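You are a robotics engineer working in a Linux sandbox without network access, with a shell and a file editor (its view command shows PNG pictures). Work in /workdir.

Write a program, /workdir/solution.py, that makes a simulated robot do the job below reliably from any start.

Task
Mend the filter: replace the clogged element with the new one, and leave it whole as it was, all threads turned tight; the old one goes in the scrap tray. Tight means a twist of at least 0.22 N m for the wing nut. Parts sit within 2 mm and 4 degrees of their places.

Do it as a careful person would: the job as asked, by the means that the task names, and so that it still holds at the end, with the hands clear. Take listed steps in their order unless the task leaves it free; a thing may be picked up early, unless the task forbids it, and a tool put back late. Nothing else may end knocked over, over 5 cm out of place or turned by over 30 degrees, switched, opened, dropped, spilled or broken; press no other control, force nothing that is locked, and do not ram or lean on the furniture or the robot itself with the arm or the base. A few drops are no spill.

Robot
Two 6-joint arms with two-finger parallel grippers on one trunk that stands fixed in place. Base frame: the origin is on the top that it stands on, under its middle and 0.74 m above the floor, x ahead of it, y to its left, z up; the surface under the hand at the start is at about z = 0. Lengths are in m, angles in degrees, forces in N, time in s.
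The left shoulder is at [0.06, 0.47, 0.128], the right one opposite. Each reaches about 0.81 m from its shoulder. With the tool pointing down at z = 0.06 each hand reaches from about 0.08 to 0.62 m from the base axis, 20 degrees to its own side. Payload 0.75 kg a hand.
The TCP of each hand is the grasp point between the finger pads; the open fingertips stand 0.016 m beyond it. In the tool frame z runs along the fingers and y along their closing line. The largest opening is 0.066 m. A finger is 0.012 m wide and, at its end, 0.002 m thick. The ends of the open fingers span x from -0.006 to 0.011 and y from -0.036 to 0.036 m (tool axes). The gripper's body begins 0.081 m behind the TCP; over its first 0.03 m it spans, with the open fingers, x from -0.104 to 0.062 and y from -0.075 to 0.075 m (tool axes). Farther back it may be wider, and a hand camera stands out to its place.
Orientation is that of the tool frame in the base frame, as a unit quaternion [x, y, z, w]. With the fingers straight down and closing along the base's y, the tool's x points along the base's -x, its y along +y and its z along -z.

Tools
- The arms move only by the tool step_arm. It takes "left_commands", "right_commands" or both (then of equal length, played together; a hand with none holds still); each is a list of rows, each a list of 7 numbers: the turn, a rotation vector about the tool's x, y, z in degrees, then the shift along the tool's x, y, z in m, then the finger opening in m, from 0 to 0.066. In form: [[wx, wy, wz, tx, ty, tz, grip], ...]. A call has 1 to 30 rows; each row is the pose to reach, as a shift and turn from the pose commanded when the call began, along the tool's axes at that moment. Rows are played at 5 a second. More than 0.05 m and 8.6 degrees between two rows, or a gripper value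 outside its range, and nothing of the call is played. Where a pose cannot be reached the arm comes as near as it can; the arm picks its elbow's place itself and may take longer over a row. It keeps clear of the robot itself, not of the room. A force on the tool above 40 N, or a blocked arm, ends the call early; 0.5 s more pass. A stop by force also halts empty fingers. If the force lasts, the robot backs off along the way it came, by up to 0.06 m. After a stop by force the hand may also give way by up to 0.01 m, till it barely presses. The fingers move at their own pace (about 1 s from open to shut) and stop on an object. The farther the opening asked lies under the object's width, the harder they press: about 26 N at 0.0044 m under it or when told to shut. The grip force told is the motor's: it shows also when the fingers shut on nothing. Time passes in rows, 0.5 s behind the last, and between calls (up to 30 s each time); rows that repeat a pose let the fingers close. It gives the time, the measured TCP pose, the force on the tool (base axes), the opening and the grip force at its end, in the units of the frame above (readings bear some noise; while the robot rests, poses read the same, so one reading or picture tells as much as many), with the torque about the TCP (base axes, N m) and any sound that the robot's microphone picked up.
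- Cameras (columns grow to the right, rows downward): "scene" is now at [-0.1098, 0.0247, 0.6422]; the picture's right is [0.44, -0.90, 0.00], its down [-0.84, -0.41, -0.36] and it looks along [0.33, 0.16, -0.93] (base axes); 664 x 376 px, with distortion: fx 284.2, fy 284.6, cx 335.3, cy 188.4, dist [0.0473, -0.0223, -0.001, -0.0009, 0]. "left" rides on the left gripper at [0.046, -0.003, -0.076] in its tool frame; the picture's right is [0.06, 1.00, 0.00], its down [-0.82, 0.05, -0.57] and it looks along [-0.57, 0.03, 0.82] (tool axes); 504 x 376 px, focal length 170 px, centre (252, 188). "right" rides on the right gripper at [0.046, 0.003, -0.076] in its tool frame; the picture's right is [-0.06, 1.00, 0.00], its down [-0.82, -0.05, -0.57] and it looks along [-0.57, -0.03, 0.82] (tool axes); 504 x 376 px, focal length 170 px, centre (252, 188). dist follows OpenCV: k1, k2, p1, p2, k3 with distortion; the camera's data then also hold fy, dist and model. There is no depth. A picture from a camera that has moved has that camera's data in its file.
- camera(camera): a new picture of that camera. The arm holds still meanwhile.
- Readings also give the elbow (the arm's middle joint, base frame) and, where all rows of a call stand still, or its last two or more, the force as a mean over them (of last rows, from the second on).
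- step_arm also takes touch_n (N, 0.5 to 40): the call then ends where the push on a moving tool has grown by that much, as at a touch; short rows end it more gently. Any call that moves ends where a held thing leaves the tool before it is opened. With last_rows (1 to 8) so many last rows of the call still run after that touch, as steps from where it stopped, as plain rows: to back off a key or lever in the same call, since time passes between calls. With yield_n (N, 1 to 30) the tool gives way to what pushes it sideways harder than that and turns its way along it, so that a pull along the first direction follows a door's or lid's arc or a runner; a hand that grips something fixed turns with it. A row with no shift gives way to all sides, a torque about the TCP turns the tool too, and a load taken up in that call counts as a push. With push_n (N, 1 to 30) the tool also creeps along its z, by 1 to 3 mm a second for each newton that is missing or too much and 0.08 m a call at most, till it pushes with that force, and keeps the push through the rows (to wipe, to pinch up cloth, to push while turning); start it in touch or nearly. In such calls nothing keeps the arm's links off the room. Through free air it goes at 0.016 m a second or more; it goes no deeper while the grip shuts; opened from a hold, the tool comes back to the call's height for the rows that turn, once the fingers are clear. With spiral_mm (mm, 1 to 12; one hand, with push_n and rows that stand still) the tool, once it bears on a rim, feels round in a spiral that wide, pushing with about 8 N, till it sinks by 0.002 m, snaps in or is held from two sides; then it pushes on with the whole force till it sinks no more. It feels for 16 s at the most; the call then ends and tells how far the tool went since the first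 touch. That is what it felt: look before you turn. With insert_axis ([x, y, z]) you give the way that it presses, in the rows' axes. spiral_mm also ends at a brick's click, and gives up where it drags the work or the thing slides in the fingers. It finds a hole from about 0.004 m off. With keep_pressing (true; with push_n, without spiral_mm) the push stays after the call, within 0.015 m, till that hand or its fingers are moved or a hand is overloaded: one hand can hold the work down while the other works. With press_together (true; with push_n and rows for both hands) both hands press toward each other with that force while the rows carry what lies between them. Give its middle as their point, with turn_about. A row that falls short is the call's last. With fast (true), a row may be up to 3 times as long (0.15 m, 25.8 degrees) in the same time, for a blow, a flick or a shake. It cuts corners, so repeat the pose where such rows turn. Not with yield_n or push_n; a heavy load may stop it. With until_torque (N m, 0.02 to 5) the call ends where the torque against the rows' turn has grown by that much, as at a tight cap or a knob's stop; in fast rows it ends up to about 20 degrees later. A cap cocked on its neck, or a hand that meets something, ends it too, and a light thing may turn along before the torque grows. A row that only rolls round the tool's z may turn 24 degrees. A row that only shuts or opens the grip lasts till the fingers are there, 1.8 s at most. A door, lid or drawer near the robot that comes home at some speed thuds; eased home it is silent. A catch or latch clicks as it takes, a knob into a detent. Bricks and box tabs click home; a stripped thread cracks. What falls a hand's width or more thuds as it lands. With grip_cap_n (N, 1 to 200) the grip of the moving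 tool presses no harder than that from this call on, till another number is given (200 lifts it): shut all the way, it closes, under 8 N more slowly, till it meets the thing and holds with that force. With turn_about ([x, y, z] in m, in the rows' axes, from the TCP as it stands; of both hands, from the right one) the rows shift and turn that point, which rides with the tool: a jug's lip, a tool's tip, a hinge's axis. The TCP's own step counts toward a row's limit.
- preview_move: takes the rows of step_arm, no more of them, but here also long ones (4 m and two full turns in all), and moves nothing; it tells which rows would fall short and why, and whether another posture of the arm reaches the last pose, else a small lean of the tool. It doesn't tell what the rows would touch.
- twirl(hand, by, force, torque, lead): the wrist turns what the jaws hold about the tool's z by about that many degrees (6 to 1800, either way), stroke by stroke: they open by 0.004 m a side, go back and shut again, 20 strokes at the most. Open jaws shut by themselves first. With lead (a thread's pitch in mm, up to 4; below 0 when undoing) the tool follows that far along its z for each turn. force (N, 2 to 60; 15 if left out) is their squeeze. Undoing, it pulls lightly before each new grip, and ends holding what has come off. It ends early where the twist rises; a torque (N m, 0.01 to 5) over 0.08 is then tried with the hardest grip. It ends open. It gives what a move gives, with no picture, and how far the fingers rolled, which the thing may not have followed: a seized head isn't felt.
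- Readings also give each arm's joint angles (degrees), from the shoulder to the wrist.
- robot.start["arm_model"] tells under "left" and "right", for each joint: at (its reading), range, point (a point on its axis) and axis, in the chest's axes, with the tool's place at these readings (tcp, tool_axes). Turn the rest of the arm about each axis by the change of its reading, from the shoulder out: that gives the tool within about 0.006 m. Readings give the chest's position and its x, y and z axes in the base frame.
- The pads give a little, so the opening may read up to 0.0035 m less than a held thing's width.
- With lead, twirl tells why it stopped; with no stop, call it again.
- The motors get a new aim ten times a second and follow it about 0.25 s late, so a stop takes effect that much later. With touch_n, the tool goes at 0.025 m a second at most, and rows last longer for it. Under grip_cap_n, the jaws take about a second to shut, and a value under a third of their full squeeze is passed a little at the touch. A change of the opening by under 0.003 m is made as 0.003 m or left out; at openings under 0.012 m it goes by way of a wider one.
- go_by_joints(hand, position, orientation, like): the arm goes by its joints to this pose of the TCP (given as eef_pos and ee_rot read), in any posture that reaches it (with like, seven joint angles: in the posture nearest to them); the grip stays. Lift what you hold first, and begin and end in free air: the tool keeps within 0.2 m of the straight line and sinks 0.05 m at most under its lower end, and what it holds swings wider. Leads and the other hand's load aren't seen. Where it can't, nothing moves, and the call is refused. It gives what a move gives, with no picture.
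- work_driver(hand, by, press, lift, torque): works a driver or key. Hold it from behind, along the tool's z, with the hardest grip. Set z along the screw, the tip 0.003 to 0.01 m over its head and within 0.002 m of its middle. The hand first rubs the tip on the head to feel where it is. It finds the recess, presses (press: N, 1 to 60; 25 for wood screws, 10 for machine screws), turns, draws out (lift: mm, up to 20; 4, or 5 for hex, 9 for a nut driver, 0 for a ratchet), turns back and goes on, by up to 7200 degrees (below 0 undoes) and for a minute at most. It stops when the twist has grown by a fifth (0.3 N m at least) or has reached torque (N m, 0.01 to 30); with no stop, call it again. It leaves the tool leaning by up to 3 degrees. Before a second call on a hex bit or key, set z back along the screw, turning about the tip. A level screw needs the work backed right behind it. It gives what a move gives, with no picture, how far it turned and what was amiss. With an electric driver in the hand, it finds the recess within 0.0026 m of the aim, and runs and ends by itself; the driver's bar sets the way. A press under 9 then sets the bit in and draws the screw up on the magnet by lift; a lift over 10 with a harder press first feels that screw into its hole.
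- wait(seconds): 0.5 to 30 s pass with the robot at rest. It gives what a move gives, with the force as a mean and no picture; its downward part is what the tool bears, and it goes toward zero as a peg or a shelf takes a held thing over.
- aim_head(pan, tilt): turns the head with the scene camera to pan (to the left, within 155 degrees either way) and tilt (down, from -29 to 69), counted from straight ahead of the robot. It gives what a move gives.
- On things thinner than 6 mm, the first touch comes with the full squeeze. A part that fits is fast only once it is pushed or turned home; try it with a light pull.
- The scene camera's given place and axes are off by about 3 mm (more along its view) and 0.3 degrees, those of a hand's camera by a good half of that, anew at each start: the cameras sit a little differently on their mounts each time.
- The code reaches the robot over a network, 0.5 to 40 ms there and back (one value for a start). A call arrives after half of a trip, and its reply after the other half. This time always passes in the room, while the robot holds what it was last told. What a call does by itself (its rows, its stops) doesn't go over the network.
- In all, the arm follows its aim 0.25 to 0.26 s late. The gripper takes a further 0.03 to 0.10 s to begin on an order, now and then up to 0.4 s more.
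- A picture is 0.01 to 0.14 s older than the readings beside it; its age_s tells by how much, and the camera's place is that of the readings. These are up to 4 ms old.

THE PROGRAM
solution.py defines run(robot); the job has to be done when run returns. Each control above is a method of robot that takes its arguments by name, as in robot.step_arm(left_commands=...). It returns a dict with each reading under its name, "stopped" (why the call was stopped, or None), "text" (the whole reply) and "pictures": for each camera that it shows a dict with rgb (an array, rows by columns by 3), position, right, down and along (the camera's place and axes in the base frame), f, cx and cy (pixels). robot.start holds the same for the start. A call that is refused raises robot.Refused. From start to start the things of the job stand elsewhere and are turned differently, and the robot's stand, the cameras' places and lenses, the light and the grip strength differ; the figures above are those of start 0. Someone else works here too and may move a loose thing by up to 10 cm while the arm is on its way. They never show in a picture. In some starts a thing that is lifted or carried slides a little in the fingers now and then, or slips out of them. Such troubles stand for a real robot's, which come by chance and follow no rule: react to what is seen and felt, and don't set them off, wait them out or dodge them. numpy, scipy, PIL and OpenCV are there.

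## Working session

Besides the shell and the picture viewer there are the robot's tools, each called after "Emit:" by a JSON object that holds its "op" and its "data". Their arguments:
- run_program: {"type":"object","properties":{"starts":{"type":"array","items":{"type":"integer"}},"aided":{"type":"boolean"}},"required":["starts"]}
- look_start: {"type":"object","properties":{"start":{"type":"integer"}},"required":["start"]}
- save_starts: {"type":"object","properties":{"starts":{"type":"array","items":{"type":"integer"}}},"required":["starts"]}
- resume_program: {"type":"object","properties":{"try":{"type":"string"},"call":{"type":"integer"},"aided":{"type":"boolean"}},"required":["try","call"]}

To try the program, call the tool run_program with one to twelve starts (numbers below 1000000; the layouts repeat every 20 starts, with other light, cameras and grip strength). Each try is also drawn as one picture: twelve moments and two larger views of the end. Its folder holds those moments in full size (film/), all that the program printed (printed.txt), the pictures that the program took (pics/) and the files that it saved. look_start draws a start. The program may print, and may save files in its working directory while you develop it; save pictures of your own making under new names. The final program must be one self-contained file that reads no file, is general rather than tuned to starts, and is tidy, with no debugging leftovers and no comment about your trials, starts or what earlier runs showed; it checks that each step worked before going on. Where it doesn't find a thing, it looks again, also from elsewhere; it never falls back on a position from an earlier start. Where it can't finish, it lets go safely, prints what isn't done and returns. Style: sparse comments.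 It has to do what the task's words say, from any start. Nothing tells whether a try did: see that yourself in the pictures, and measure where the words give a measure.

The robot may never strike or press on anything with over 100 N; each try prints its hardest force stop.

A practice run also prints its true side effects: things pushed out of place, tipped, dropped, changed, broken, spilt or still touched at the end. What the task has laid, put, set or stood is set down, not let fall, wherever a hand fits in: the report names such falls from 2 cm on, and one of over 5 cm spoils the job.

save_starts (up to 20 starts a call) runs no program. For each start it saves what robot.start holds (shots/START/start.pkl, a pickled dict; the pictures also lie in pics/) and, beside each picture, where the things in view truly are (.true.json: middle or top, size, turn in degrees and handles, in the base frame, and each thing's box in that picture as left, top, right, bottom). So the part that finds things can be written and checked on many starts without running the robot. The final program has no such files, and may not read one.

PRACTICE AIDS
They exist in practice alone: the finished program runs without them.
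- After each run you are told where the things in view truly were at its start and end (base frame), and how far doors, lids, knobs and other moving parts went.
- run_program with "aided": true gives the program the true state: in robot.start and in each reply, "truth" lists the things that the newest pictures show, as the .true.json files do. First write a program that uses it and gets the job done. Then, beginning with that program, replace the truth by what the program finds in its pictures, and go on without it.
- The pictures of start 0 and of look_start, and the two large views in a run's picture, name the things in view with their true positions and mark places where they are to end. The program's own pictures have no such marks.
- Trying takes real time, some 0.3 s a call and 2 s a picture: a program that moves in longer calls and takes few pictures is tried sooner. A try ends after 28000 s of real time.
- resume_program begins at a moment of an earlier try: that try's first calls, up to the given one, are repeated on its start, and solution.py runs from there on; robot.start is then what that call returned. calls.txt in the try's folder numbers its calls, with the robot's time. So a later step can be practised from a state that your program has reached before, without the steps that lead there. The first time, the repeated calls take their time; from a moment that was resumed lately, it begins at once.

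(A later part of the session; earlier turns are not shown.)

```bash
cd /workdir && cat dev/models.py && cat dev/arm.py
```

```text
def can_sides(eye, radius, low, high, kind, count):
    distance = norm(eye[:2])
    if distance < 1.05 * radius:
        return np.zeros((0, 10))
    length = (high - low) * distance / norm(eye - [0, 0, (low + high) / 2])
    angles = np.arctan2(eye[1], eye[0]) + np.array([1, -1]) * np.arccos(radius / distance)
    return np.vstack([line(radius * out + low * UP, radius * out + high * UP, out, int(count * length / radius / 6) + 1, kind)
                      for out in np.column_stack([np.cos(angles), np.sin(angles), 0 * angles])])


def can_outline(eye, radius, low, high, kind, count):
    """The outline of an upright cylinder as the eye sees it."""
    rim = ring(radius, 0, count, kind)
    front = facing(rim, eye)
    rims = [(rim + [0, 0, z, 0, 0, up, 0, 0, 0, 0])[front != ((eye[2] - z) * up > 0)] for z, up in ((low, -1), (high, 1))]
    return np.vstack(rims + [can_sides(eye, radius, low, high, kind, count)])


def box_outline(eye, low, high, kind, spacing):
    pieces, corners, axes = [], np.array([low, high]), np.eye(3)
    for k, i, j in itertools.product(range(3), (0, 1), (0, 1)):
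        a, b = (k + 1) % 3, (k + 2) % 3
        start = axes[a] * corners[i] + axes[b] * corners[j] + axes[k] * corners[0]
        first, second = axes[a] * (2 * i - 1), axes[b] * (2 * j - 1)
        if ((eye - start) @ first > 0) != ((eye - start) @ second > 0):
            length = high[k] - low[k]
            pieces.append(line(start, start + axes[k] * length, first + second, int(length / spacing) + 1, kind))
    return np.vstack(pieces)


def rounded(curve, eye, radius):
    side = unit(np.cross(curve[:, 6:9], eye - curve[:, :3]))
    side *= np.sign((side * curve[:, 3:6]).sum(1))[:, None]
    return np.hstack([curve[:, :3] + radius * side, side, curve[:, 6:]])


def beyond(curve, eye):
    return curve[:, :3] + 0.1 * unit(curve[:, :3] - eye)


def hole_edge(eye, radius, low, high, kind):
    """The mouth of a bore, on whichever end the eye sees."""
    if low < eye[2] < high:
        return np.zeros((0, 10))
    return ring(radius, high if eye[2] > high else low, 14, kind)


def round_box(half_x, half_y, corner, kind):
    quarters = []
    for k, (a, b) in enumerate([(half_x, half_y), (half_y, half_x)] * 2):
        quarter = [line([a, corner - b, 0], [a, b - corner, 0], [1, 0, 0], 14, kind), ring(corner, 0, 12, kind, (a - corner, b - corner))[:3]]
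        quarters.append(placed(np.vstack(quarter), upright([0, 0, 0], 90 * k)))
    return np.vstack(quarters)


PLATE = round_box(46.1 * MM, 55.8 * MM, 6.1 * MM, BLUE)
TRAY_RIM = round_box(55 * MM, 70 * MM, 8 * MM, RED)
SCREWS_AND_GASKET = np.vstack([ring(4.7 * MM, 6.6 * MM, 8, BLUE, (i * 37.85 * MM, j * 47.85 * MM), -1) for i in (1, -1) for j in (1, -1)]
                              + [ring(29.7 * MM, 25 * MM, 40, BLUE, sign=-1)])


def base_edges(eye):
    plate = PLATE.copy()
    plate[:, 2] = np.where(facing(plate, eye), 0, 5.4 * MM)
    curve = np.vstack([plate, SCREWS_AND_GASKET])
    points = curve[:, :3]
    block = behind_box(points, eye, [-0.036, -0.036, 0], [0.036, 0.036, 0.024])
    ports = behind_box(points, eye, [-0.009, -0.056, 0.008], [0.009, 0.056, 0.025])
    return curve[~(block | ports | behind_can(points, eye, 0.025, 0.03, 0.035))]


def tray_edges(eye):
    rim = TRAY_RIM.copy()
    rim[:, 2] = np.where(facing(rim, eye), 0, 0.03)
    return rim


def nut_edges(eye, G=(8.72, 0, 10.75, 4.44, 9.8, 9.3, 18.56, 1.13, 1.5, 18.1, 1.1)):
    r, z0, z1, hole, zh, x0, x1, y, w0, w1, rr = np.array(G) * MM
    wings = [(np.array([x0, -y, w0]), np.array([x1, y, w1])), (np.array([-x1, -y, w0]), np.array([-x0, y, w1]))]
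    hub = np.vstack([can_outline(eye, r, z0, z1, BRASS, 28), hole_edge(eye, hole, z0, zh, DARK)])
    pieces = []
    for low, high in wings:
        hub = hub[~behind_box(np.where(hub[:, 9:] == BRASS, beyond(hub, eye), hub[:, :3]), eye, low - 1.6 * rr, high + 1.6 * rr)]
        wing = rounded(box_outline(eye, low, high, BRASS, 1.7 * MM), eye, rr)
        pieces.append(wing[~behind_can(beyond(wing, eye), eye, r + 0.6 * MM, z0, z1)])
    return np.vstack([hub, *pieces])


def collar_edges(eye, G=(16.6, 0, 10.1, 6.54, 9.6)):
    r, z0, z1, hole, zh = np.array(G) * MM
    return np.vstack([can_outline(eye, r, z0, z1, BRASS, 44), hole_edge(eye, hole, z0, zh, ANY)])


def element_edges(eye, kind, G=(20.55, 0, 1.5, 55.3, 56, 6.7, 55.8, 20.1, 20.5)):
    r, z0, z1, z2, z3, hole, zh, pleats, rb = np.array(G) * MM
    curve = np.vstack([can_outline(eye, rb, z0, z1, ANY, 40), can_outline(eye, r, z2, z3, ANY, 40), can_sides(eye, pleats, z1, z2, kind, 40)])
    hidden = [behind_can(curve[:, :3], eye, radius - 0.5 * MM, low, high) for radius, low, high in ((rb, z0, z1), (pleats, z1, z2), (r, z2, z3))]
    return np.vstack([curve[~np.any(hidden, axis=0)], hole_edge(eye, hole, z0, zh, DARK)])


def cover_edges(eye, G=(26.65, 0.9, 75.3, 1.0, 5.67, 77.6)):
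    r, z0, z1, rr, hole, top = np.array(G) * MM
    return np.vstack([rounded(can_outline(eye, r, z0, z1, ANY, 56), eye, rr), hole_edge(eye, hole, -np.inf, top, DARK)])


def finger_edges(opening):
    front, back, heel, nail, bend, knuckle = np.array(
        [[6.3, 0.2, 16.1], [-1.9, 0.0, 15.75], [-26.2, 6.7, -51.3], [7.4, 2.0, 17.1], [18.8, 24.7, -37.7], [24.25, 0, -43.96]]
    ) * MM + [0, opening / 2, 0]
    one = np.vstack([
        line(0.85 * front + 0.15 * back, 0.15 * front + 0.85 * back, [0, -1, 0], 5, DARK),
        line(0.97 * back + 0.03 * heel, 0.1 * back + 0.9 * heel, [0, -1, 0], 24, DARK),
        line(0.96 * nail + 0.04 * bend, 0.15 * nail + 0.85 * bend, [1, 0, 0.5], 24, DARK),
        line(knuckle + [0, 0.019, 0], knuckle + [0, 0.025, 0], [1, 0, 1], 8, DARK),
    ])
    return np.vstack([one, placed(one, np.diag([1.0, -1, 1, 1]))])


def finger_mask(pic, tool, opening):
    outline = np.array([[7.5, -1, 17.5], [-3, -1, 17], [-28, 5.5, -51], [-45, 6, -80], [10, 45, -70], [27, 45, -44],
                        [25, 20, -43], [19.5, 24, -36], [8.5, 2.5, 18]]) * MM + [0, opening / 2, 0]
    mask = np.zeros(pic.light.shape, np.uint8)
    for side in (1, -1):
        uv = pic.project(carry(tool, outline * [1, side, 1]))
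        cv2.fillPoly(mask, [np.round(np.clip(uv, -3000, 3000)).astype(np.int32)], 1)
    return cv2.dilate(mask, np.ones((3, 3), np.uint8)) > 0


class Thing:
    """Something that the cameras can find. Its frame is at the middle of its foot."""

    def __init__(self, name, radius, height, model, colour, coloured, yaws=(0,)):
        self.name, self.radius, self.height = name, radius, height
        self.model, self.colour, self.coloured, self.yaws = model, colour, coloured, yaws
        self.pose = None

    @property
    def middle(self):
        return carry(self.pose, [0, 0, self.height / 2])

    def looks_right(self, pic, fit):
        inside = pic.patch(fit.uv) & (pic.clear > 0)
        return inside.any() and pic.colours[self.colour][inside].mean() >= self.coloured

    def search(self, pic, places, reach, attitudes=None):
        """The best fit on the bench within reach of any of these places, or None."""
        attitudes = attitudes or [upright([0, 0, 0], yaw) for yaw in self.yaws]
        corners = np.array(list(itertools.product((-1, 1), (-1, 1), (0, 1)))) * [reach, reach, self.height]
        guesses = []
        for place in places:
            if (pic.colours[self.colour] & pic.patch(pic.project(corners + place)) & (pic.clear > 0)).sum() >= 6:
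                guesses += [best_shift(pic, self.model, moved(attitude, place), reach) for attitude in attitudes]
        guesses.sort(key=lambda guess: -guess[0])
        found = []
        for score, pose in guesses[:6]:
            if score > 0.15:
                free_yaw = 10 if len(self.yaws) > 1 or pose[2, 2] ** 2 < 0.5 else 0.01
                fit = Fit(pic, self.model, pose, spread(6, 6, 1.5, 0.4, 0.4, free_yaw), frame(carry(pose, [0, 0, self.height / 2])))
                if fit.share > 0.3 and self.looks_right(pic, fit):
                    fit.score = best_shift(pic, self.model, fit.pose, 0)[0]
                    found.append(fit)
        return max(found, key=lambda fit: fit.score, default=None)


def places_around(centre, radius, reach):
    """Places whose squares of this reach cover a disc."""
    steps = np.arange(-np.ceil(radius / reach / 2), np.ceil(radius / reach / 2) + 1) * 2 * reach
    return [np.array([centre[0] + x, centre[1] + y, 0]) for x in steps for y in steps if np.hypot(x, y) < radius + reach]


# Arms

OPEN = 0.066
HIGH = 0.21
ROLL_LIMIT = 168
JOINTS = [0, 1, 3, 4, 5, 6]
FINGER_POINTS = np.array([[-3, 3, 16], [7, 3, 16], [0, 9, 0], [-18, 15, -25], [16, 21, -25], [-28, 12, -51], [25, 25, -44], [25, 44, -50], [-30, 44, -55]])
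BODY_POINTS = np.array([[x, y, -81] for x in (-33, 0, 33) for y in (0, 25, 50, 76)] + [[40, 13, -64], [64, 13, -68], [45, 25, -150]]
                       + [[x, y, z] for x, z in ((-60, -85), (-82, -81), (-104, -81), (-128, -115)) for y in (0, 26)])


def hand_points(opening):
    half = np.vstack([FINGER_POINTS * MM + [0, opening / 2, 0], BODY_POINTS * MM])
    return np.vstack([half, half * [1, -1, 1]])


def pointing_down(position, yaw, pitch=0.0):
    """A tool pose; with pitch the fingers lean toward the yaw's direction."""
    return frame(position, turn([0, 0, yaw]) @ turn([0, -pitch, 0]) @ np.diag([-1.0, 1.0, -1.0]))


def yaw_of(tool):
    return heading(tool[:, 1]) - 90


def at_height(pose, z):
    return moved(pose, (z - pose[2, 3]) * UP)


class Arm:
    """One arm. Its poses are true ones: the joints' zero errors and their friction are allowed for."""

    def __init__(self, robot, side):
        self.robot, self.side = robot, side
        start = robot.start
        model = start["arm_model"][side]
        chest = frame(start["chest position"], np.array(start["chest axes"]).T)
        self.home_angles = np.array(model["at"])[JOINTS]
        self.limits = np.array(model["range"])[JOINTS]
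        self.pivots = carry(chest, np.array(model["point"])[JOINTS])
        self.axes = unit(np.array(model["axis"])[JOINTS] @ chest[:3, :3].T)
        self.home_pose = chest @ frame(model["tcp"], Rot.from_matrix(np.array(model["tool_axes"]).T).as_matrix())
        self.shoulder = self.pivots[1]
        self.errors = np.zeros(6)
        # How far each joint's command must lead it to move it backward and forward.
        self.lag = np.array([[-0.3, -1.3, -0.9, -0.1, -0.15, -0.3], [0.3, -0.55, -0.05, 0.1, 0.1, 0.3]])
        self.grip = OPEN
        self.read(start)
        self.command, self.command_known = self.forward(self.angles)[0], False

    def read(self, reply):
        side = self.side
        pose = frame(reply[side + "_eef_pos"], Rot.from_quat(reply[side + "_ee_rot"]).as_matrix())
        self.angles = self.solve(pose, np.array(reply[side + "_joint angles"])[JOINTS])[0]
        self.opening = reply[side + "_gripper_width"]
        self.torque = np.array(reply[side + "_ft_torque"])
        self.reply = reply

    @property
    def pose(self):
        return self.forward(self.angles + self.errors)[0]

    def forward(self, angles):
        T, axes, pivots = np.eye(4), [], []
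        for R, axis, pivot in zip(turn(self.axes * (angles - self.home_angles)[:, None]), self.axes, self.pivots):
            axes.append(T[:3, :3] @ axis)
            pivots.append(carry(T, pivot))
            T = T @ frame(pivot - R @ pivot, R)
        T = T @ self.home_pose
        return T, np.hstack([np.radians(np.cross(axes, T[:3, 3] - pivots)), axes]).T

    def solve(self, pose, angles):
        scale = np.array([300, 300, 300, 1, 1, 1])
        for _ in range(20):
            T, J = self.forward(angles)
            miss, J = gap(T, pose) * scale, J * scale[:, None]
            if norm(miss) < 0.005:
                return angles, True
            step = np.linalg.solve(J.T @ J + 0.002 * np.eye(6), J.T @ miss)
            angles = angles + step * min(1, 30 / np.abs(step).max())
        return angles, False

    def posture(self, pose):
        """The joint readings, elbow up and wrist unflipped, at which the tool has this pose; None if there are none."""
        wrist = carry(pose, [0, 0, -0.2]) - self.shoulder
        if norm(wrist) > 0.66:
            return None
        bearing = heading(wrist)
        angles, found = self.solve(pose, np.array([bearing, 10, 90, 0, 80, wrapped(bearing - yaw_of(pose))]))
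        angles = angles - self.errors
        angles[5] = wrapped(angles[5])
        fits = np.all((angles > self.limits[:, 0] + 2) & (angles < self.limits[:, 1] - 2))
        return angles if found and fits and angles[2] > 24 and abs(angles[3]) < 80 and angles[4] > 12 else None

    def ceiling(self, pose, least=0.11):
        """This pose at the greatest travelling height that the arm reaches, or None."""
        for z in np.arange(HIGH, least, -0.012):
            if self.posture(at_height(pose, z)) is not None:
                return at_height(pose, z)
        return None

    def jump(self, command):
        """Commands a pose outright, through free air."""
        self.read(self.robot.go_by_joints(
            hand=self.side, position=command[:3, 3].tolist(), orientation=Rot.from_matrix(command[:3, :3]).as_quat().tolist(),
            like=np.insert(self.posture(command), 2, 0).tolist()))
        self.command, self.command_known = command, True

    def play(self, poses, **options):
        """Commands these poses one after another. Returns why the arm stopped early, if it did."""
        for first in range(0, len(poses), 30):
            part = poses[first:first + 30]
            rows = [np.r_[x[3:], x[:3], self.grip].tolist() for x in (untwist(inv(self.command) @ T) for T in part)]
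            self.read(self.robot.step_arm(**{self.side + "_commands": rows}, **options))
            self.command = part[-1]
            if self.reply["stopped"] or "push_n" in options:
                # The robot has moved the command to about where the arm rests without pressing.
                self.command, self.command_known = self.forward(self.angles + self.lag.mean(0))[0], False
                return self.reply["stopped"]
        return None

    def follow(self, way, hold=1, free=True, **options):
        """Goes along a list of joint readings. In free air it also learns the joints' lag."""
        way = np.array([self.angles, *way])
        lead, aims = self.solve(self.command, self.angles)[0] - self.angles, []
        for before, after in zip(way, way[1:]):
            lead = np.clip(lead + 12 * (after - before), *self.lag)
            aims.append(after + lead)
        poses = [self.forward(aim)[0] for aim in aims]
        stopped = self.play(poses + poses[-1:] * hold, **options)
        if free and self.command_known:
            went = self.angles - way[max(0, len(way) - 5)]
            short = np.clip(way[-1] - self.angles, -0.4, 0.4)
            pulled = np.array([(lead == self.lag[0]) & (went < -0.15), (lead == self.lag[1]) & (went > 0.15)])
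            self.lag = np.sort(self.lag + short * (0.4 * pulled + 0.35 * pulled.any(0)), axis=0)
        return stopped

    def glide(self, *poses, step=0.028, **options):
        """Goes through poses in straight lines, starting and ending softly."""
        start, angles, legs = self.pose, self.angles, []
        for pose in poses:
            end = self.posture(pose)
            if end is None:
                raise Trouble(f"the {self.side} arm can't reach {pose[:3, 3].round(2)}")
            swing, roll = (end - angles)[[0, 5]]
            spin = swing - roll + wrapped(yaw_of(pose) - yaw_of(start) - swing + roll)
            miss = gap(start, frame(pose[:3, 3], turn([0, 0, -spin]) @ pose[:3, :3]))
            legs.append((start, miss, spin, max(norm(miss[:3]) / step, np.hypot(spin, norm(miss[3:])) / 7, 0.01)))
            start, angles = pose, end
        marks = np.cumsum([0] + [leg[3] for leg in legs])
        count = int(np.ceil(marks[-1])) + 2
        speeds = np.minimum(np.minimum(np.arange(count) + 1, count - np.arange(count)), 3)
        speeds = np.insert(speeds, count // 2, speeds.max())
        way, angles = [], self.angles + self.errors
        for t in np.interp(np.cumsum(speeds) / speeds.sum() * marks[-1], marks, np.arange(len(marks))):
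            k = min(int(t), len(legs) - 1)
            (start, miss, spin, _), t = legs[k], t - k
            pose = frame(start[:3, 3] + t * miss[:3], turn([0, 0, t * spin]) @ turn(t * miss[3:]) @ start[:3, :3])
            angles = self.solve(pose, angles)[0]
            way.append(angles - self.errors)
        return self.follow(way, **options)

    def way_up(self, pose):
        """Leads from a pose to the full travelling height, drawing the arm in where it is stretched."""
        if pose[2, 3] > HIGH:
            return [pose]
        inward = unit((self.shoulder - pose[:3, 3]) * [1, 1, 0])
        tops = [self.ceiling(moved(pose, step * inward)) for step in (0, 0.02, 0.04)]
        if any(top is None for top in tops):
            raise Trouble(f"the {self.side} arm has no way to {pose[:3, 3].round(2)}")
        return tops[:1] if tops[0][2, 3] > HIGH - MM else tops

    def travel(self, pose):
        """Goes up, across and down to a pose."""
        here, way = self.pose, [pose]
        if norm(gap(here, pose)[:2]) > 0.03 or norm(gap(here, pose)[3:]) > 25:
            way = self.way_up(here) + self.way_up(pose)[::-1] + way
        if self.glide(*way) or norm(gap(self.pose, pose)[:3]) > 0.015:
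            raise Trouble(f"the {self.side} arm was held up on its way")

    def settle(self, pose, point=(0, 0, 0), within=1.3 * MM):
        """Brings a point of the tool over its place, the last millimetres with the wrist, which has little friction."""
        for _ in range(5):
            T, J = self.forward(self.angles + self.errors)
            miss = carry(pose, point) - carry(T, point)
            if max(norm(miss[:2]), abs(miss[2])) > 4 * MM or norm(gap(T, pose)[3:]) > 1.5:
                self.glide(pose)
            elif norm(miss[:2]) > within:
                lever = J[:2, 3:5] + np.radians(np.cross(J[3:, 3:5].T, T[:3, :3] @ point)).T[:2]
                step, aim = np.linalg.solve(lever, miss[:2]), self.solve(self.command, self.angles)[0]
                lead = np.sign(step) * np.maximum(np.sign(step) * (aim - self.angles)[3:5], 0.13)
                aim[3:5] = np.where(np.abs(step) > 0.06, self.angles[3:5] + 0.9 * step + lead, aim[3:5])
                self.play([self.forward(aim)[0]] * 3)
            else:
                return

    def roll(self, degrees, rise=0.0, speed=22.5, **options):
        """Turns the last joint while the tool rises or sinks."""
        marks = np.cumsum([min(speed, step) for step in (4, 7.5)] + [speed] * int(abs(degrees) / speed))
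        shares = np.r_[marks[marks < abs(degrees)] / max(abs(degrees), 1e-6), 1]
        lift = self.solve(moved(self.pose, rise * UP), self.angles + self.errors)[0] - self.errors - self.angles
        way = [self.angles + min(1, (k + 1) / 2) * lift + [0, 0, 0, 0, 0, share * degrees] for k, share in enumerate(shares)]
        return self.follow(way, hold=0, free=False, **options)

        self.grip = min(opening, OPEN)
        self.play([self.command])


class Hand(Arm):
    """An arm with its camera and its load."""

    def __init__(self, robot, side):
        self.load = None
        super().__init__(robot, side)
        self.given_mount = inv(self.command) @ Picture(robot.start["pictures"][side]).camera
        self.mount = self.given_mount
        self.calibrated = False
        self.yaw = 90 if side == "right" else -90
        self.rest = pointing_down([self.shoulder[0] + 0.22, self.shoulder[1], 0.3], 0)

    def play(self, poses, **options):
        stopped = super().play(poses, **options)
        if self.load and self.opening < self.load.width - 5 * MM:
            name, self.load = self.load.name, None
            raise Trouble(f"the {name} slipped out of the fingers")
        return stopped

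    def look(self):
        pic = Picture(self.robot.camera(camera=self.side)["pictures"][self.side])
        self.angles = pic.angles = self.solve(pic.camera @ inv(self.given_mount), self.angles)[0]
        self.place(pic)
        pic.clear[finger_mask(pic, pic.tool, self.opening)] = 0
        return pic

    def place(self, pic):
        pic.tool = self.forward(pic.angles + self.errors)[0]
        pic.camera = pic.tool @ self.mount

    def find_mount(self):
        """Finds how the camera truly sits, from the open fingers in its picture."""
        pic = Picture(self.robot.camera(camera=self.side)["pictures"][self.side])
        pic.camera = np.eye(4)
        fit = Fit(pic, lambda eye: finger_edges(self.opening), inv(self.given_mount), spread(1.5, 1.5, 1.5, 0.2, 0.2, 0.2),
                  pivot=np.eye(4), reaches=(8, 6, 4, 3, 2, 1.5, 1, 1))
        print("mount", fit.share, untwist(inv(self.given_mount) @ inv(fit.pose)) * K)  # DEV
        if fit.share > 0.55:
            self.mount = inv(fit.pose)
        return fit.share > 0.55
```

```bash
cd /workdir && cat dev/job.py
```

```text
# The job

ROD_TOP = 0.1165
THREAD_START = 0.113
TRAY_FLOOR = 0.004
PITCHES = (0, 15, 30, 40)
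GRID = 5 * MM
GRID_CORNER = np.array([-0.1, -0.7])


class Part(Thing):
    """A part of the filter: seat is its foot's height there, grip the TCP's height above its foot."""

    def __init__(self, name, radius, height, model, colour, coloured, seat, grip, width, yaws=(0,)):
        super().__init__(name, radius, height, model, colour, coloured, yaws)
        self.seat, self.grip, self.width = seat, grip, width
        self.held = None

    @property
    def pitch(self):
        """How far the fingers that hold it lean when it stands upright."""
        pitch = np.degrees(np.arcsin(self.held[0, 2]))
        return -pitch if abs(pitch) > 8 else 0


class Job:
    def __init__(self, robot):
        self.robot = robot
        self.right, self.left = Hand(robot, "right"), Hand(robot, "left")
        self.nut = Part("wing nut", 0.021, 0.020, nut_edges, BRASS, 0.25, 0.106, 0.019, 0.0165, range(0, 180, 12))
        self.cover = Part("cover", 0.028, 0.078, cover_edges, ANY, 0.6, 0.028, 0.068, 0.0555)
        self.collar = Part("collar", 0.017, 0.010, collar_edges, BRASS, 0.45, 0.090, 0.018, 0.033)
        self.old = Part("clogged element", 0.021, 0.056, functools.partial(element_edges, kind=DARK), DARK, 0.4, 0.034, 0.050, 0.0395)
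        self.new = Part("new element", 0.021, 0.056, functools.partial(element_edges, kind=BRASS), BRASS, 0.04, 0.034, 0.050, 0.0395)
        self.tray = Thing("scrap tray", 0.089, 0.03, tray_edges, RED, 0.5, range(0, 180, 12))
        self.filter = Thing("filter", 0.072, ROD_TOP, self.filter_edges, BLUE, 0.2, range(0, 180, 15))
        self.stack = [self.old, self.collar, self.cover, self.nut]
        self.loose = [self.tray, self.new]
        self.scene_shift = np.zeros(3)
        self.room = None
        self.scrapped = self.tight = False

    # Finding things

    def filter_edges(self, eye):
        curve = base_edges(eye)
        for radius, low, high in [(0.005, 0.03, ROD_TOP)] + [(p.radius + MM, p.seat + 2 * MM, p.seat + p.height) for p in self.stack]:
            curve = curve[~behind_can(curve[:, :3], eye, radius, low, high)]
        if self.cover in self.stack and not self.right.calibrated:
            cover = placed(cover_edges(eye - self.cover.seat * UP), frame(self.cover.seat * UP))
            curve = np.vstack([curve, cover[cover[:, 9] == ANY]])
        return curve

    def scene(self):
        pic = Picture(self.robot.camera(camera="scene")["pictures"]["scene"])
        pic.camera = moved(pic.camera, self.scene_shift)
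        return pic

    def first_survey(self):
        for pan, tilt in ((0, 65), (0, 52), (-25, 58), (25, 58)):
            self.robot.aim_head(pan=pan, tilt=tilt)
            pic = self.scene()
            fits = [self.filter.search(pic, places_around([0.28, -0.05], 0.4, 0.025), 0.025)]
            if fits[0] and fits[0].score > 0.35:
                centre = fits[0].pose[:3, 3]
                places = [place for place in places_around(centre, 0.45, 0.025) if place[0] < centre[0] + 0.2]
                fits += [thing.search(pic, places, 0.025) for thing in self.loose]
                if all(fit and fit.score > 0.35 for fit in fits):
                    break
        else:
            raise Trouble("the filter, the new element or the scrap tray is not to be seen")
        for thing, fit in zip([self.filter] + self.loose, fits):
            thing.pose = upright([*fit.pose[:2, 3], 0], heading(fit.pose[:, 0]))
            print("found", thing.name, thing.pose[:3, 3] * 1000, fit.score)  # DEV
        self.map_room(pic, fits)

    def map_room(self, pic, fits):
        """Maps each bench point's distance from whatever is no part of the job."""
        known = np.any([pic.patch(fit.uv) for fit in fits], axis=0).astype(np.uint8)
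        busy = (np.abs(pic.slopes).max(2) > 0.06) & (cv2.dilate(known, np.ones((15, 15), np.uint8)) == 0) | (pic.clear == 0)
        _, labels, stats, _ = cv2.connectedComponentsWithStats(busy.astype(np.uint8))
        busy = (busy & (stats[labels, cv2.CC_STAT_AREA] > 70)).astype(np.uint8)
        x, y = np.mgrid[:160, :280] * GRID + GRID_CORNER[:, None, None]
        taken = pic.sample(cv2.dilate(busy, np.ones((2, 2), np.uint8)), pic.project(np.dstack([x, y, 0 * x])))
        taken = cv2.morphologyEx(taken, cv2.MORPH_CLOSE, cv2.getStructuringElement(cv2.MORPH_ELLIPSE, (21, 21)))
        self.room = GRID * (cv2.distanceTransform(1 - taken, cv2.DIST_L2, 5) - cv2.distanceTransform(taken, cv2.DIST_L2, 5))

    def room_at(self, points):
        cell = np.clip(np.round((points[..., :2] - GRID_CORNER) / GRID).astype(int), 0, np.array(self.room.shape) - 1)
        return self.room[cell[..., 0], cell[..., 1]]

    def spot_thing(self, pic, thing, radius=0.13):
        """Looks for a thing where it was, then round about."""
        centre = thing.pose[:3, 3] * [1, 1, 0]
        near = thing.search(pic, [centre], 0.014)
        if near and near.score > 0.45:
            return near
        fit = thing.search(pic, [place for place in places_around(centre, radius, 0.025) if self.room_at(place) > -0.02], 0.025)
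        return max((f for f in (near, fit) if f and f.score > 0.35), key=lambda f: f.score, default=None)

    def survey(self):
        """Follows loose things that have been moved."""
        pic = self.scene()
        for thing in self.loose:
            fit = self.spot_thing(pic, thing)
            print("survey", thing.name, fit and (fit.score, gap(thing.pose, fit.pose)[:3] * 1000))  # DEV
            if fit and fit.score > 0.45 and norm(gap(thing.pose, fit.pose)[:2]) > 0.015:
                thing.pose = upright([*fit.pose[:2, 3], 0], heading(fit.pose[:, 0]))

    def calibrate(self, hand):
        """Finds the arm's joint errors from views of the filter."""
        centre = self.filter.pose[:3, 3]
        bearing = heading(centre - hand.shoulder)
        back = max(0.0, norm((centre - hand.shoulder)[:2]) - 0.49)
        pics, mounted = [], False
        for along, across, z, yaw in ((0.11, -0.07, 0.2, 25), (0.1, 0.08, 0.19, -35), (0, 0, 0.19, -40), (0, 0, 0.17, 40)):
            pose = pointing_down(centre + turn([0, 0, bearing]) @ [-back - along, across, z], bearing + yaw * (0.3 if back else 1))
            hand.travel(pose)
            mounted = mounted or hand.find_mount()
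            pics.append(hand.look())
        fixed = self.filter.pose
        deviation = np.r_[1.5, 1, 1, 3, 1.5, 2, np.array([5 * MM, 5 * MM, 1.5]) * (0.2 if self.right.calibrated else 1)]

        def filter_pose(x):
            return upright(fixed[:3, 3] + [x[6], x[7], 0], heading(fixed[:, 0]) + x[8])

        def misses(x):
            return np.concatenate([x / deviation] + [
                whiten @ untwist(inv(hand.forward(angles + x[:6])[0]) @ filter_pose(x) @ inv(seen)) for angles, seen, whiten in sights])

        x = np.zeros(9)
        for reach in (0.035, 0.01, 0.004):
            sights = []
            for pic in pics:
                hand.place(pic)
                start = best_shift(pic, self.filter_edges, filter_pose(x), reach)[1]
                fit = Fit(pic, self.filter_edges, filter_pose(x), spread(8, 8, 8, 4, 4, 4), pic.tool, start, (4, 4, 3, 3, 2, 2, 1.5, 1.2, 1.2))
                print("  sight", round(fit.share, 2), fit.share and fit.x * K)  # DEV
                if fit.share > 0.45:
                    covariance = fit.covariance + np.diag(spread(0.45, 0.45, 0.8, 0.35, 0.35, 0.35) ** 2)
                    sights.append((pic.angles, inv(pic.tool) @ fit.pose, np.linalg.inv(np.linalg.cholesky(covariance))))
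            x = least_squares(misses, x, x_scale=deviation, loss="soft_l1", f_scale=2).x
            hand.errors = x[:6]
            print("calib", x * np.r_[np.ones(6), 1000, 1000, 1], norm(misses(x)))  # DEV
        if len(sights) < 2 or not mounted:
            raise Trouble(f"the {hand.side} hand's camera doesn't make out the filter")
        if hand is self.right:
            self.filter.pose = filter_pose(x)
            self.scene_shift = np.array([x[6], x[7], 0])
            for thing in self.loose:
                thing.pose = moved(thing.pose, self.scene_shift)
            for part in self.stack:
                part.pose = moved(self.filter.pose, part.seat * UP)
        hand.calibrated = True

    def sight_load(self, hand):
        """Takes a picture and measures how the load sits in the fingers."""
        part, pic = hand.load, hand.look()
        guess = pic.tool @ part.held
        yaw = 12 if part is self.nut else 0.01
        firm = Fit(pic, part.model, guess, spread(1, 0.5, 0.7, 0.7, 0.8, yaw), pic.tool, best_shift(pic, part.model, guess, 0.002, pic.tool[:3, :2].T)[1])
        starts = [best_shift(pic, part.model, pic.tool @ twist([0, 0, z, 0, pitch, 0]) @ part.held, 0.008, pic.tool[:3, :2].T)
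                  for z in (-0.004, 0, 0.005, 0.01) for pitch in range(-18, 19, 6)]
        slid = Fit(pic, part.model, guess, spread(5, 0.7, 5, 1.5, 8, 2 * yaw), pic.tool, max(starts, key=lambda start: start[0])[1])
        fit = slid if slid.share > firm.share + 0.08 else firm
        print("  load", part.name, round(firm.share, 2), firm.share and firm.x * K, round(slid.share, 2), slid.share and slid.x * K)  # DEV
        if fit.share < 0.3:
            raise Trouble(f"the {part.name} can't be made out in the fingers")
        part.held, part.pose = inv(pic.tool) @ fit.pose, fit.pose
        pic.clear[pic.patch(fit.uv)] = 0
        del pic.fields
        return pic

    def sight_on_rod(self, pic, part):
        """The fit of a part that is on the rod, at or above its seat; None if it isn't there."""
        rod = self.filter.pose
        guesses = [rod @ upright((part.seat + rise) * UP, yaw) for rise in (0, 0.004, 0.008) for yaw in part.yaws]
        starts = [(*best_shift(pic, part.model, guess, 0.002), guess) for guess in guesses]
        score, start, guess = max(starts, key=lambda start: start[0])
        fit = Fit(pic, part.model, guess, spread(1.5, 1.5, 2, 0.5, 0.5, 10 if part is self.nut else 0.01), start=start)
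        print("  on rod", part.name, round(score, 2), round(fit.share, 2), untwist(inv(rod) @ fit.pose) * K)  # DEV
        return fit if fit.share > 0.4 and part.looks_right(pic, fit) else None

    # Choosing grips and places

    def clearance(self, tool, ignored=(), opening=OPEN):
        """How far the open hand at this pose keeps from everything else."""
        points = carry(tool, hand_points(opening))
        cans = [(np.zeros(3), 0.04, 1.0)] + [(t.middle, t.radius, t.middle[2] + t.height / 2) for t in self.loose if t not in ignored]
        if self.filter not in ignored:
            centre = self.filter.pose[:3, 3]
            cans += [(centre, 0.072, 0.007), (centre, 0.056, 0.027), (centre, 0.025, ROD_TOP)]
            cans += [(centre, part.radius, part.seat + part.height) for part in self.stack]
        gaps = [np.maximum(np.linalg.norm((points - c)[:, :2], axis=1) - radius, points[:, 2] - top) for c, radius, top in cans]
        return min(np.min(gaps), np.min(self.room_at(points) + 0.3 * points[:, 2]))

    def tool_at(self, hand, position, pitch=0, yaws=None, ignored=(), opening=OPEN):
        """The best tool pose at this point that is clear and in reach, from above too; None if there is none."""
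        liked = heading(position - hand.shoulder) if pitch else hand.yaw
        yaws = liked + np.arange(-180, 180, 15) if yaws is None else yaws
        options = []
        for yaw in yaws:
            tool = pointing_down(position, yaw, pitch)
            clearance = self.clearance(tool, ignored, opening)
            if clearance > 0.003 and (not pitch or abs(wrapped(yaw - liked)) < 50):
                options.append((abs(wrapped(yaw - liked)) / 90 - min(clearance, 0.025) / 0.01, tool))
        for _, tool in sorted(options, key=lambda option: option[0])[:4]:
            if hand.posture(tool) is not None and hand.ceiling(tool, 0.135) is not None:
                return tool
        return None

    def free_spots(self, part):
        """Places on the bench where a part can stand, the best first."""
        spots = np.array(places_around(self.filter.pose[:3, 3], 0.4, 0.01))
        distance = np.linalg.norm(spots - self.filter.pose[:3, 3], axis=1)
        margins = [self.room_at(spots) - 0.085, distance - 0.135]
        for thing in self.loose:
            if thing is not part:
                wanted = thing.radius + part.radius + (0.02 if thing is self.tray else 0.06)
                margins.append(np.linalg.norm((spots - thing.middle)[:, :2], axis=1) - wanted)
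        margin = np.min(margins, axis=0)
        cost = distance - 8 * np.minimum(margin, 0) - np.minimum(margin, 0.02)
        return [spots[i] for i in np.argsort(cost) if margin[i] > -0.035]

    def parking_spot(self, part, grips):
        """The best free spot that these hands reach with their fingers at these pitches; None if there is none."""
        limit = 0.5 if all(hand is self.right for hand, _ in grips) else 0.55
        for spot in self.free_spots(part):
            if all(0.24 < norm((spot - hand.shoulder)[:2]) < limit + 0.003 * pitch
                   and self.tool_at(hand, spot + part.grip * UP, pitch, ignored=[part]) is not None for hand, pitch in grips):
                return spot
        return None

    def grip_for(self, reaches):
        """The first hand and pitch that pass this test."""
        for grip in itertools.product((self.right, self.left), PITCHES):
            if reaches(*grip) is not None:
                return grip
        raise Trouble("neither hand can get there")

    def grip_for_tray(self):
        return self.grip_for(lambda hand, pitch: self.tool_at(hand, self.tray.pose[:3, 3] + self.old.grip * UP, pitch, ignored=[self.old]))

    # Taking and putting

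    def use(self, hand):
        other = self.left if hand is self.right else self.right
        if norm(gap(other.pose, other.rest)[:3]) > 0.05:
            other.travel(other.rest)
        if not hand.calibrated:
            self.calibrate(hand)

    def close_on(self, hand, part):
        hand.set_grip(0)
        print("  closed", part.name, hand.opening, (inv(hand.pose) @ part.pose)[:3, 3] * 1000)  # DEV
        if abs(hand.opening - part.width) > 3.5 * MM:
            raise Trouble(f"the fingers missed the {part.name}")
        held = inv(hand.pose) @ part.pose
        part.held = moved(held, [0, -carry(held, [0, 0, part.grip - 0.01])[1], 0])
        hand.load = part

    def let_go(self, hand):
        hand.follow([hand.angles], hold=0, free=False)
        part, hand.load = hand.load, None
        part.pose = hand.pose @ part.held
        hand.set_grip(min(part.width + 0.024, OPEN))

    def rise(self, hand):
        """Backs straight up to the travelling height, and makes the commanded pose known again."""
        top = hand.ceiling(hand.pose)
        if top is not None and top[2, 3] > hand.pose[2, 3]:
            hand.glide(top)
        hand.jump(hand.command)

    def take_from_bench(self, hand, part, pitch=0):
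        """Looks at a part from above and from close by, and lifts it. Returns False if it has been moved meanwhile."""
        self.use(hand)
        hand.grip = OPEN
        for height in (0.08, 0.028):
            tool = self.grasp(hand, part, pitch)
            if tool is None:
                return False
            hand.travel(at_height(tool, min(part.height + height, hand.ceiling(tool)[2, 3])))
            fit = self.spot_thing(hand.look(), part)
            if fit is None and height < 0.05:
                return False
            if fit is None:
                raise Trouble(f"the {part.name} isn't where it was")
            shift, part.pose = gap(part.pose, fit.pose)[:2], fit.pose
            print("  seen", part.name, round(fit.score, 2), round(fit.share, 2), shift * 1000, fit.pose[:3, 3] * 1000)  # DEV
            if norm(shift) > 0.02:
                return False
        tool = self.grasp(hand, part, pitch, near=tool)
        if tool is None:
            return False
        hand.grip = min(OPEN, part.width + 0.024)
        hand.settle(at_height(tool, hand.pose[2, 3]), within=2 * MM)
        hand.glide(tool, step=0.01, touch_n=15)
        hand.settle(tool)
        self.close_on(hand, part)
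        self.loose.remove(part)
        hand.glide(hand.ceiling(hand.pose))
        return True

    def grasp(self, hand, part, pitch, near=None):
        yaws = None if near is None else [yaw_of(near)]
        if part is self.nut:
            yaws = heading(part.pose[:, 0]) + np.array([0, 180])
        return self.tool_at(hand, part.pose[:3, 3] + part.grip * UP, pitch, yaws, [part], min(OPEN, part.width + 0.024))

    def take_from_rod(self, part, pitch=0):
        hand = self.right
        self.use(hand)
        hand.grip = OPEN
        centre = self.filter.pose[:3, 3]
        hand.travel(pointing_down(centre + (ROD_TOP + 0.035) * UP, hand.yaw))
        fit = self.sight_on_rod(hand.look(), part)
        if fit is None:
            raise Trouble(f"the {part.name} isn't on the filter")
        part.pose = fit.pose
        tool = self.tool_at(hand, carry(part.pose, part.grip * UP), pitch, ignored=[self.filter])
        if tool is None:
            raise Trouble(f"there is no room to take the {part.name}")
        hand.settle(at_height(tool, hand.pose[2, 3]), within=2 * MM)
        hand.glide(tool, step=0.012, touch_n=15)
        hand.settle(tool)
        self.close_on(hand, part)
        hand.glide(moved(hand.pose, (ROD_TOP + 0.012 - part.seat) * UP), step=0.012, free=False)
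        self.stack.remove(part)
        hand.glide(hand.ceiling(hand.pose))

    def standing(self, hand, foot, yaw):
        """The tool pose that stands the load upright with its foot here."""
        held = hand.load.held
        tool = frame(axes=turn([0, 0, yaw]) @ np.diag([-1.0, 1.0, -1.0]))
        axis = (tool @ held)[:3, 2]
        tool[:3, :3] = turn(unit(np.cross(axis, UP)) * np.degrees(np.arccos(np.clip(axis[2], -1, 1)))) @ tool[:3, :3]
        return moved(tool, foot - (tool @ held)[:3, 3])

    def lower(self, hand, tool, within):
        """Lowers the load till the tool has this pose, pressing lightly. Returns whether it got there."""
        for beyond in (0.005, 0.007, 0.01):
            hand.glide(moved(tool, -beyond * UP), step=0.005, free=False, touch_n=14)
            print("  lowered", gap(tool, hand.pose)[:3] * 1000, hand.reply["right_ft_force"])  # DEV
            if hand.pose[2, 3] < tool[2, 3] + within:
                return True
        return False

    def set_down(self, hand, spot, yaw):
        if not self.lower(hand, self.standing(hand, spot, yaw), 3.5 * MM):
            self.sight_load(hand)
            if self.foot(hand)[2] > spot[2] + 3.5 * MM:
                raise Trouble(f"something is in the way under the {hand.load.name}")
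        self.let_go(hand)

    def park(self, hand, taker=None):
        """Stands the load on a free spot from which it can be taken with the given hand and pitch."""
        part = hand.load
        self.survey()
        for grips in ([taker or (self.right, 0)], []):
            spot = self.parking_spot(part, [(hand, part.pitch)] + grips)
            if spot is not None:
                break
        else:
            raise Trouble(f"there is no room on the bench for the {part.name}")
        print("park", part.name, spot)  # DEV
        yaw = yaw_of(self.tool_at(hand, spot + part.grip * UP, part.pitch))
        hand.travel(self.standing(hand, spot + 0.025 * UP, yaw))
        self.sight_load(hand)
        self.set_down(hand, spot, yaw)
        self.loose.append(part)
        self.rise(hand)

    def fetch(self, part, hand, pitch=0):
        """Gets a part from the bench into this hand, by way of a nearer spot if need be."""
        for _ in range(6):
            self.survey()
            if self.grasp(hand, part, pitch) is not None:
                if self.take_from_bench(hand, part, pitch):
                    return
            else:
                helper, lean = self.grip_for(lambda helper, lean: self.grasp(helper, part, lean))
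                if self.take_from_bench(helper, part, lean):
                    self.park(helper, (hand, pitch))
        raise Trouble(f"the {part.name} can't be picked up")

    def scrap(self, hand):
        """Stands the load in the scrap tray, or on the bench if the tray has got out of this hand's reach."""
        part, tray = hand.load, self.tray
        self.survey()
        for _ in range(4):
            inward = unit((hand.shoulder - tray.pose[:3, 3]) * [1, 1, 0])
            spots = [tray.pose[:3, 3] + TRAY_FLOOR * UP + step * inward for step in (0, 0.012)]
            tools = [(spot, self.tool_at(hand, spot + part.grip * UP, part.pitch)) for spot in spots]
            spot, tool = next((pair for pair in tools if pair[1] is not None), (None, None))
            if tool is None:
                return self.park(hand, self.grip_for_tray())
            if norm((self.foot(hand) - spot)[:2]) < 0.012:
                break
            hand.travel(self.standing(hand, spot + 0.045 * UP, yaw_of(tool)))
            fit = self.spot_thing(self.sight_load(hand), tray)
            print("  tray", fit and (fit.score, fit.share, gap(tray.pose, fit.pose) * K))  # DEV
            if fit:
                tray.pose = upright([*fit.pose[:2, 3], 0], heading(fit.pose[:, 0]))
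        else:
            raise Trouble("the scrap tray can't be made out")
        self.set_down(hand, spot, yaw_of(hand.pose))
        self.scrapped = True
        self.rise(hand)

    def foot(self, hand):
        return (hand.pose @ hand.load.held)[:3, 3]

    def slide_on(self, *depths):
        """Puts the load over the rod and lowers its foot to these heights in turn, feeling for the hole where it catches."""
        hand, part = self.right, self.right.load
        axis = self.filter.pose[:3, 3]
        hand.travel(self.standing(hand, axis + (ROD_TOP + 0.02) * UP, hand.yaw))
        self.sight_load(hand)
        above = self.standing(hand, axis + (ROD_TOP + 0.007) * UP, hand.yaw)
        hand.glide(above, hold=3)
        hand.settle(above, part.held[:3, 3], (0.45 if part is self.nut else 0.8) * MM)
        print("  aimed", (self.foot(hand) - axis) * 1000, turn_of((hand.pose @ part.held)[:3, :3]))  # DEV
        for depth in depths:
            for attempt in range(3):
                if attempt == 1:
                    self.sight_load(hand)
                elif attempt == 2:
                    hand.play([hand.command] * 3, push_n=8, spiral_mm=4)
                    print("  spiral", (self.foot(hand) - axis) * 1000, hand.reply["text"][-300:])  # DEV
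                left = self.foot(hand)[2] - depth
                if left < 1.2 * MM or self.lower(hand, moved(hand.pose, -left * UP), 1.2 * MM):
                    break
            else:
                raise Trouble(f"the {part.name} doesn't go onto the rod")

    def mount(self, part):
        hand = self.right
        self.slide_on(0.044 if part is self.cover else ROD_TOP - 0.005, part.seat)
        self.let_go(hand)
        self.stack.append(part)
        hand.glide(at_height(hand.pose, ROD_TOP + 0.035))
        fit = self.sight_on_rod(hand.look(), part)
        self.rise(hand)

    # The nut

    def look_at_nut(self):
        fit = self.sight_on_rod(self.right.look(), self.nut)
        if fit is None:
            raise Trouble("the wing nut isn't on the rod")
        self.nut.pose = fit.pose

    def grip_nut(self, way, look):
        """Grips the hub where the wrist has most room to turn that way. Returns how far it can turn."""
        hand, nut = self.right, self.nut
        hand.grip = 0.058
        for looked in range(1 + look):
            if looked:
                self.look_at_nut()
            roll = hand.angles[5] + wrapped(yaw_of(hand.pose) - heading(nut.pose[:, 0]), 180)
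            roll = way * (wrapped(way * roll + ROLL_LIMIT - 90, 180) - ROLL_LIMIT + 90) - hand.angles[5]
            if abs(roll) > 5:
                hand.roll(roll)
            tool = pointing_down(carry(nut.pose, nut.grip * UP), yaw_of(hand.pose))
            if looked == look or gap(hand.pose, tool)[2] < -0.01:
                if abs(gap(hand.pose, tool)[2]) > 2 * MM:
                    hand.glide(tool, step=0.01)
                hand.settle(tool, [0, 0, 0.012], 1.8 * MM)
        self.close_on(hand, nut)
        return min(180, ROLL_LIMIT - way * hand.angles[5])

    def release_nut(self):
        hand, nut = self.right, self.nut
        hand.follow([hand.angles], hold=0, free=False)
        pose, hand.load = hand.pose @ nut.held, None
        nut.pose = upright([*nut.pose[:2, 3], pose[2, 3]], heading(pose[:, 0]))
        hand.set_grip(0.058)

    def go_to_nut(self):
        hand = self.right
        self.use(hand)
        hand.grip = OPEN
        hand.travel(pointing_down(self.filter.pose[:3, 3] + (ROD_TOP + 0.035) * UP, hand.yaw))
        self.look_at_nut()

    def unscrew(self):
        hand, nut = self.right, self.nut
        self.go_to_nut()
        if nut.pose[2, 3] < nut.seat + 2 * MM:
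            self.filter.pose[:2, 3] = nut.pose[:2, 3]
        for stroke in range(24):
            angle = self.grip_nut(-1, stroke % 3 == 0 or stroke == 1)
            height = hand.pose[2, 3]
            hand.roll(-angle, rise=6 * MM)
            print("stroke", round(angle), (hand.pose[2, 3] - height) * 1000, self.foot(hand)[2] * 1000, hand.reply["right_ft_force"], hand.torque, hand.reply["clock"])  # DEV
            if hand.pose[2, 3] > height + 2.5 * MM and self.foot(hand)[2] > THREAD_START - MM:
                hand.glide(moved(hand.pose, 0.012 * UP), step=0.004, free=False, touch_n=8)
                if hand.pose[2, 3] > height + 0.01:
                    self.stack.remove(nut)
                    return self.rise(hand)
            self.release_nut()
        raise Trouble("the wing nut doesn't come off")

    def start_nut(self):
        hand, nut = self.right, self.nut
        self.slide_on(THREAD_START)
        nut.pose = hand.pose @ nut.held
        self.stack.append(nut)
        hand.roll(min(200, ROLL_LIMIT - hand.angles[5]), rise=-3 * MM, until_torque=0.2)
        self.release_nut()

    def tighten(self):
        hand, nut = self.right, self.nut
        drags, late = [0.12], False
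        for stroke in range(18):
            angle = self.grip_nut(1, late or stroke % 2 == 0)
            late = late or nut.pose[2, 3] < nut.seat + 2.2 * MM
            stopped = hand.roll(angle, rise=-2 * MM, speed=8 if late else 22.5, until_torque=0.2)
            print("stroke", round(angle), late, self.foot(hand)[2] * 1000, hand.reply["right_ft_force"], hand.torque, hand.reply["clock"])  # DEV
            if not stopped and not late:
                drags.append(hand.torque[2])
            # The hub slips in the fingers till the wings bear on them; from there on the twist rises.
            while stopped and late and not self.tight and hand.angles[5] < ROLL_LIMIT:
                hand.follow([hand.angles + [0, 0, 0, 0, 0, step] for step in (1.5, 3)], hold=3, free=False)
                self.tight = hand.torque[2] > np.median(drags) + 0.33
                print("  proof", hand.angles[5], hand.torque, np.median(drags))  # DEV
            self.release_nut()
            if self.tight:
                self.look_at_nut()
                return self.rise(hand)
        raise Trouble("the wing nut doesn't come tight")

    # The whole

    def get_ready(self):
        for hand in (self.left, self.right):
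            hand.jump(hand.rest)
        self.first_survey()
        self.calibrate(self.right)

    def step(self):
        """Does the next thing that is due. Returns False if there is none."""
        right, old = self.right, self.old
        missing = [part for part in (self.new, self.collar, self.cover, self.nut) if part not in self.stack]
        if old in self.stack:
            part = self.stack[-1]
            if part is self.nut:
                self.unscrew()
                self.park(right)
            elif part is old:
                self.survey()
                hand, pitch = self.grip_for_tray()
                self.take_from_rod(old, pitch if hand is right else 0)
                self.scrap(right)
            else:
                self.take_from_rod(part)
                self.park(right)
        elif missing:
            self.fetch(missing[0], right)
            if missing[0] is self.nut:
                self.start_nut()
            else:
                self.mount(missing[0])
        elif not self.tight:
            self.tighten()
        elif not self.scrapped:
            self.survey()
            hand, pitch = self.grip_for_tray()
            self.fetch(old, hand, pitch)
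            self.scrap(hand)
        else:
            return False
        return True
```

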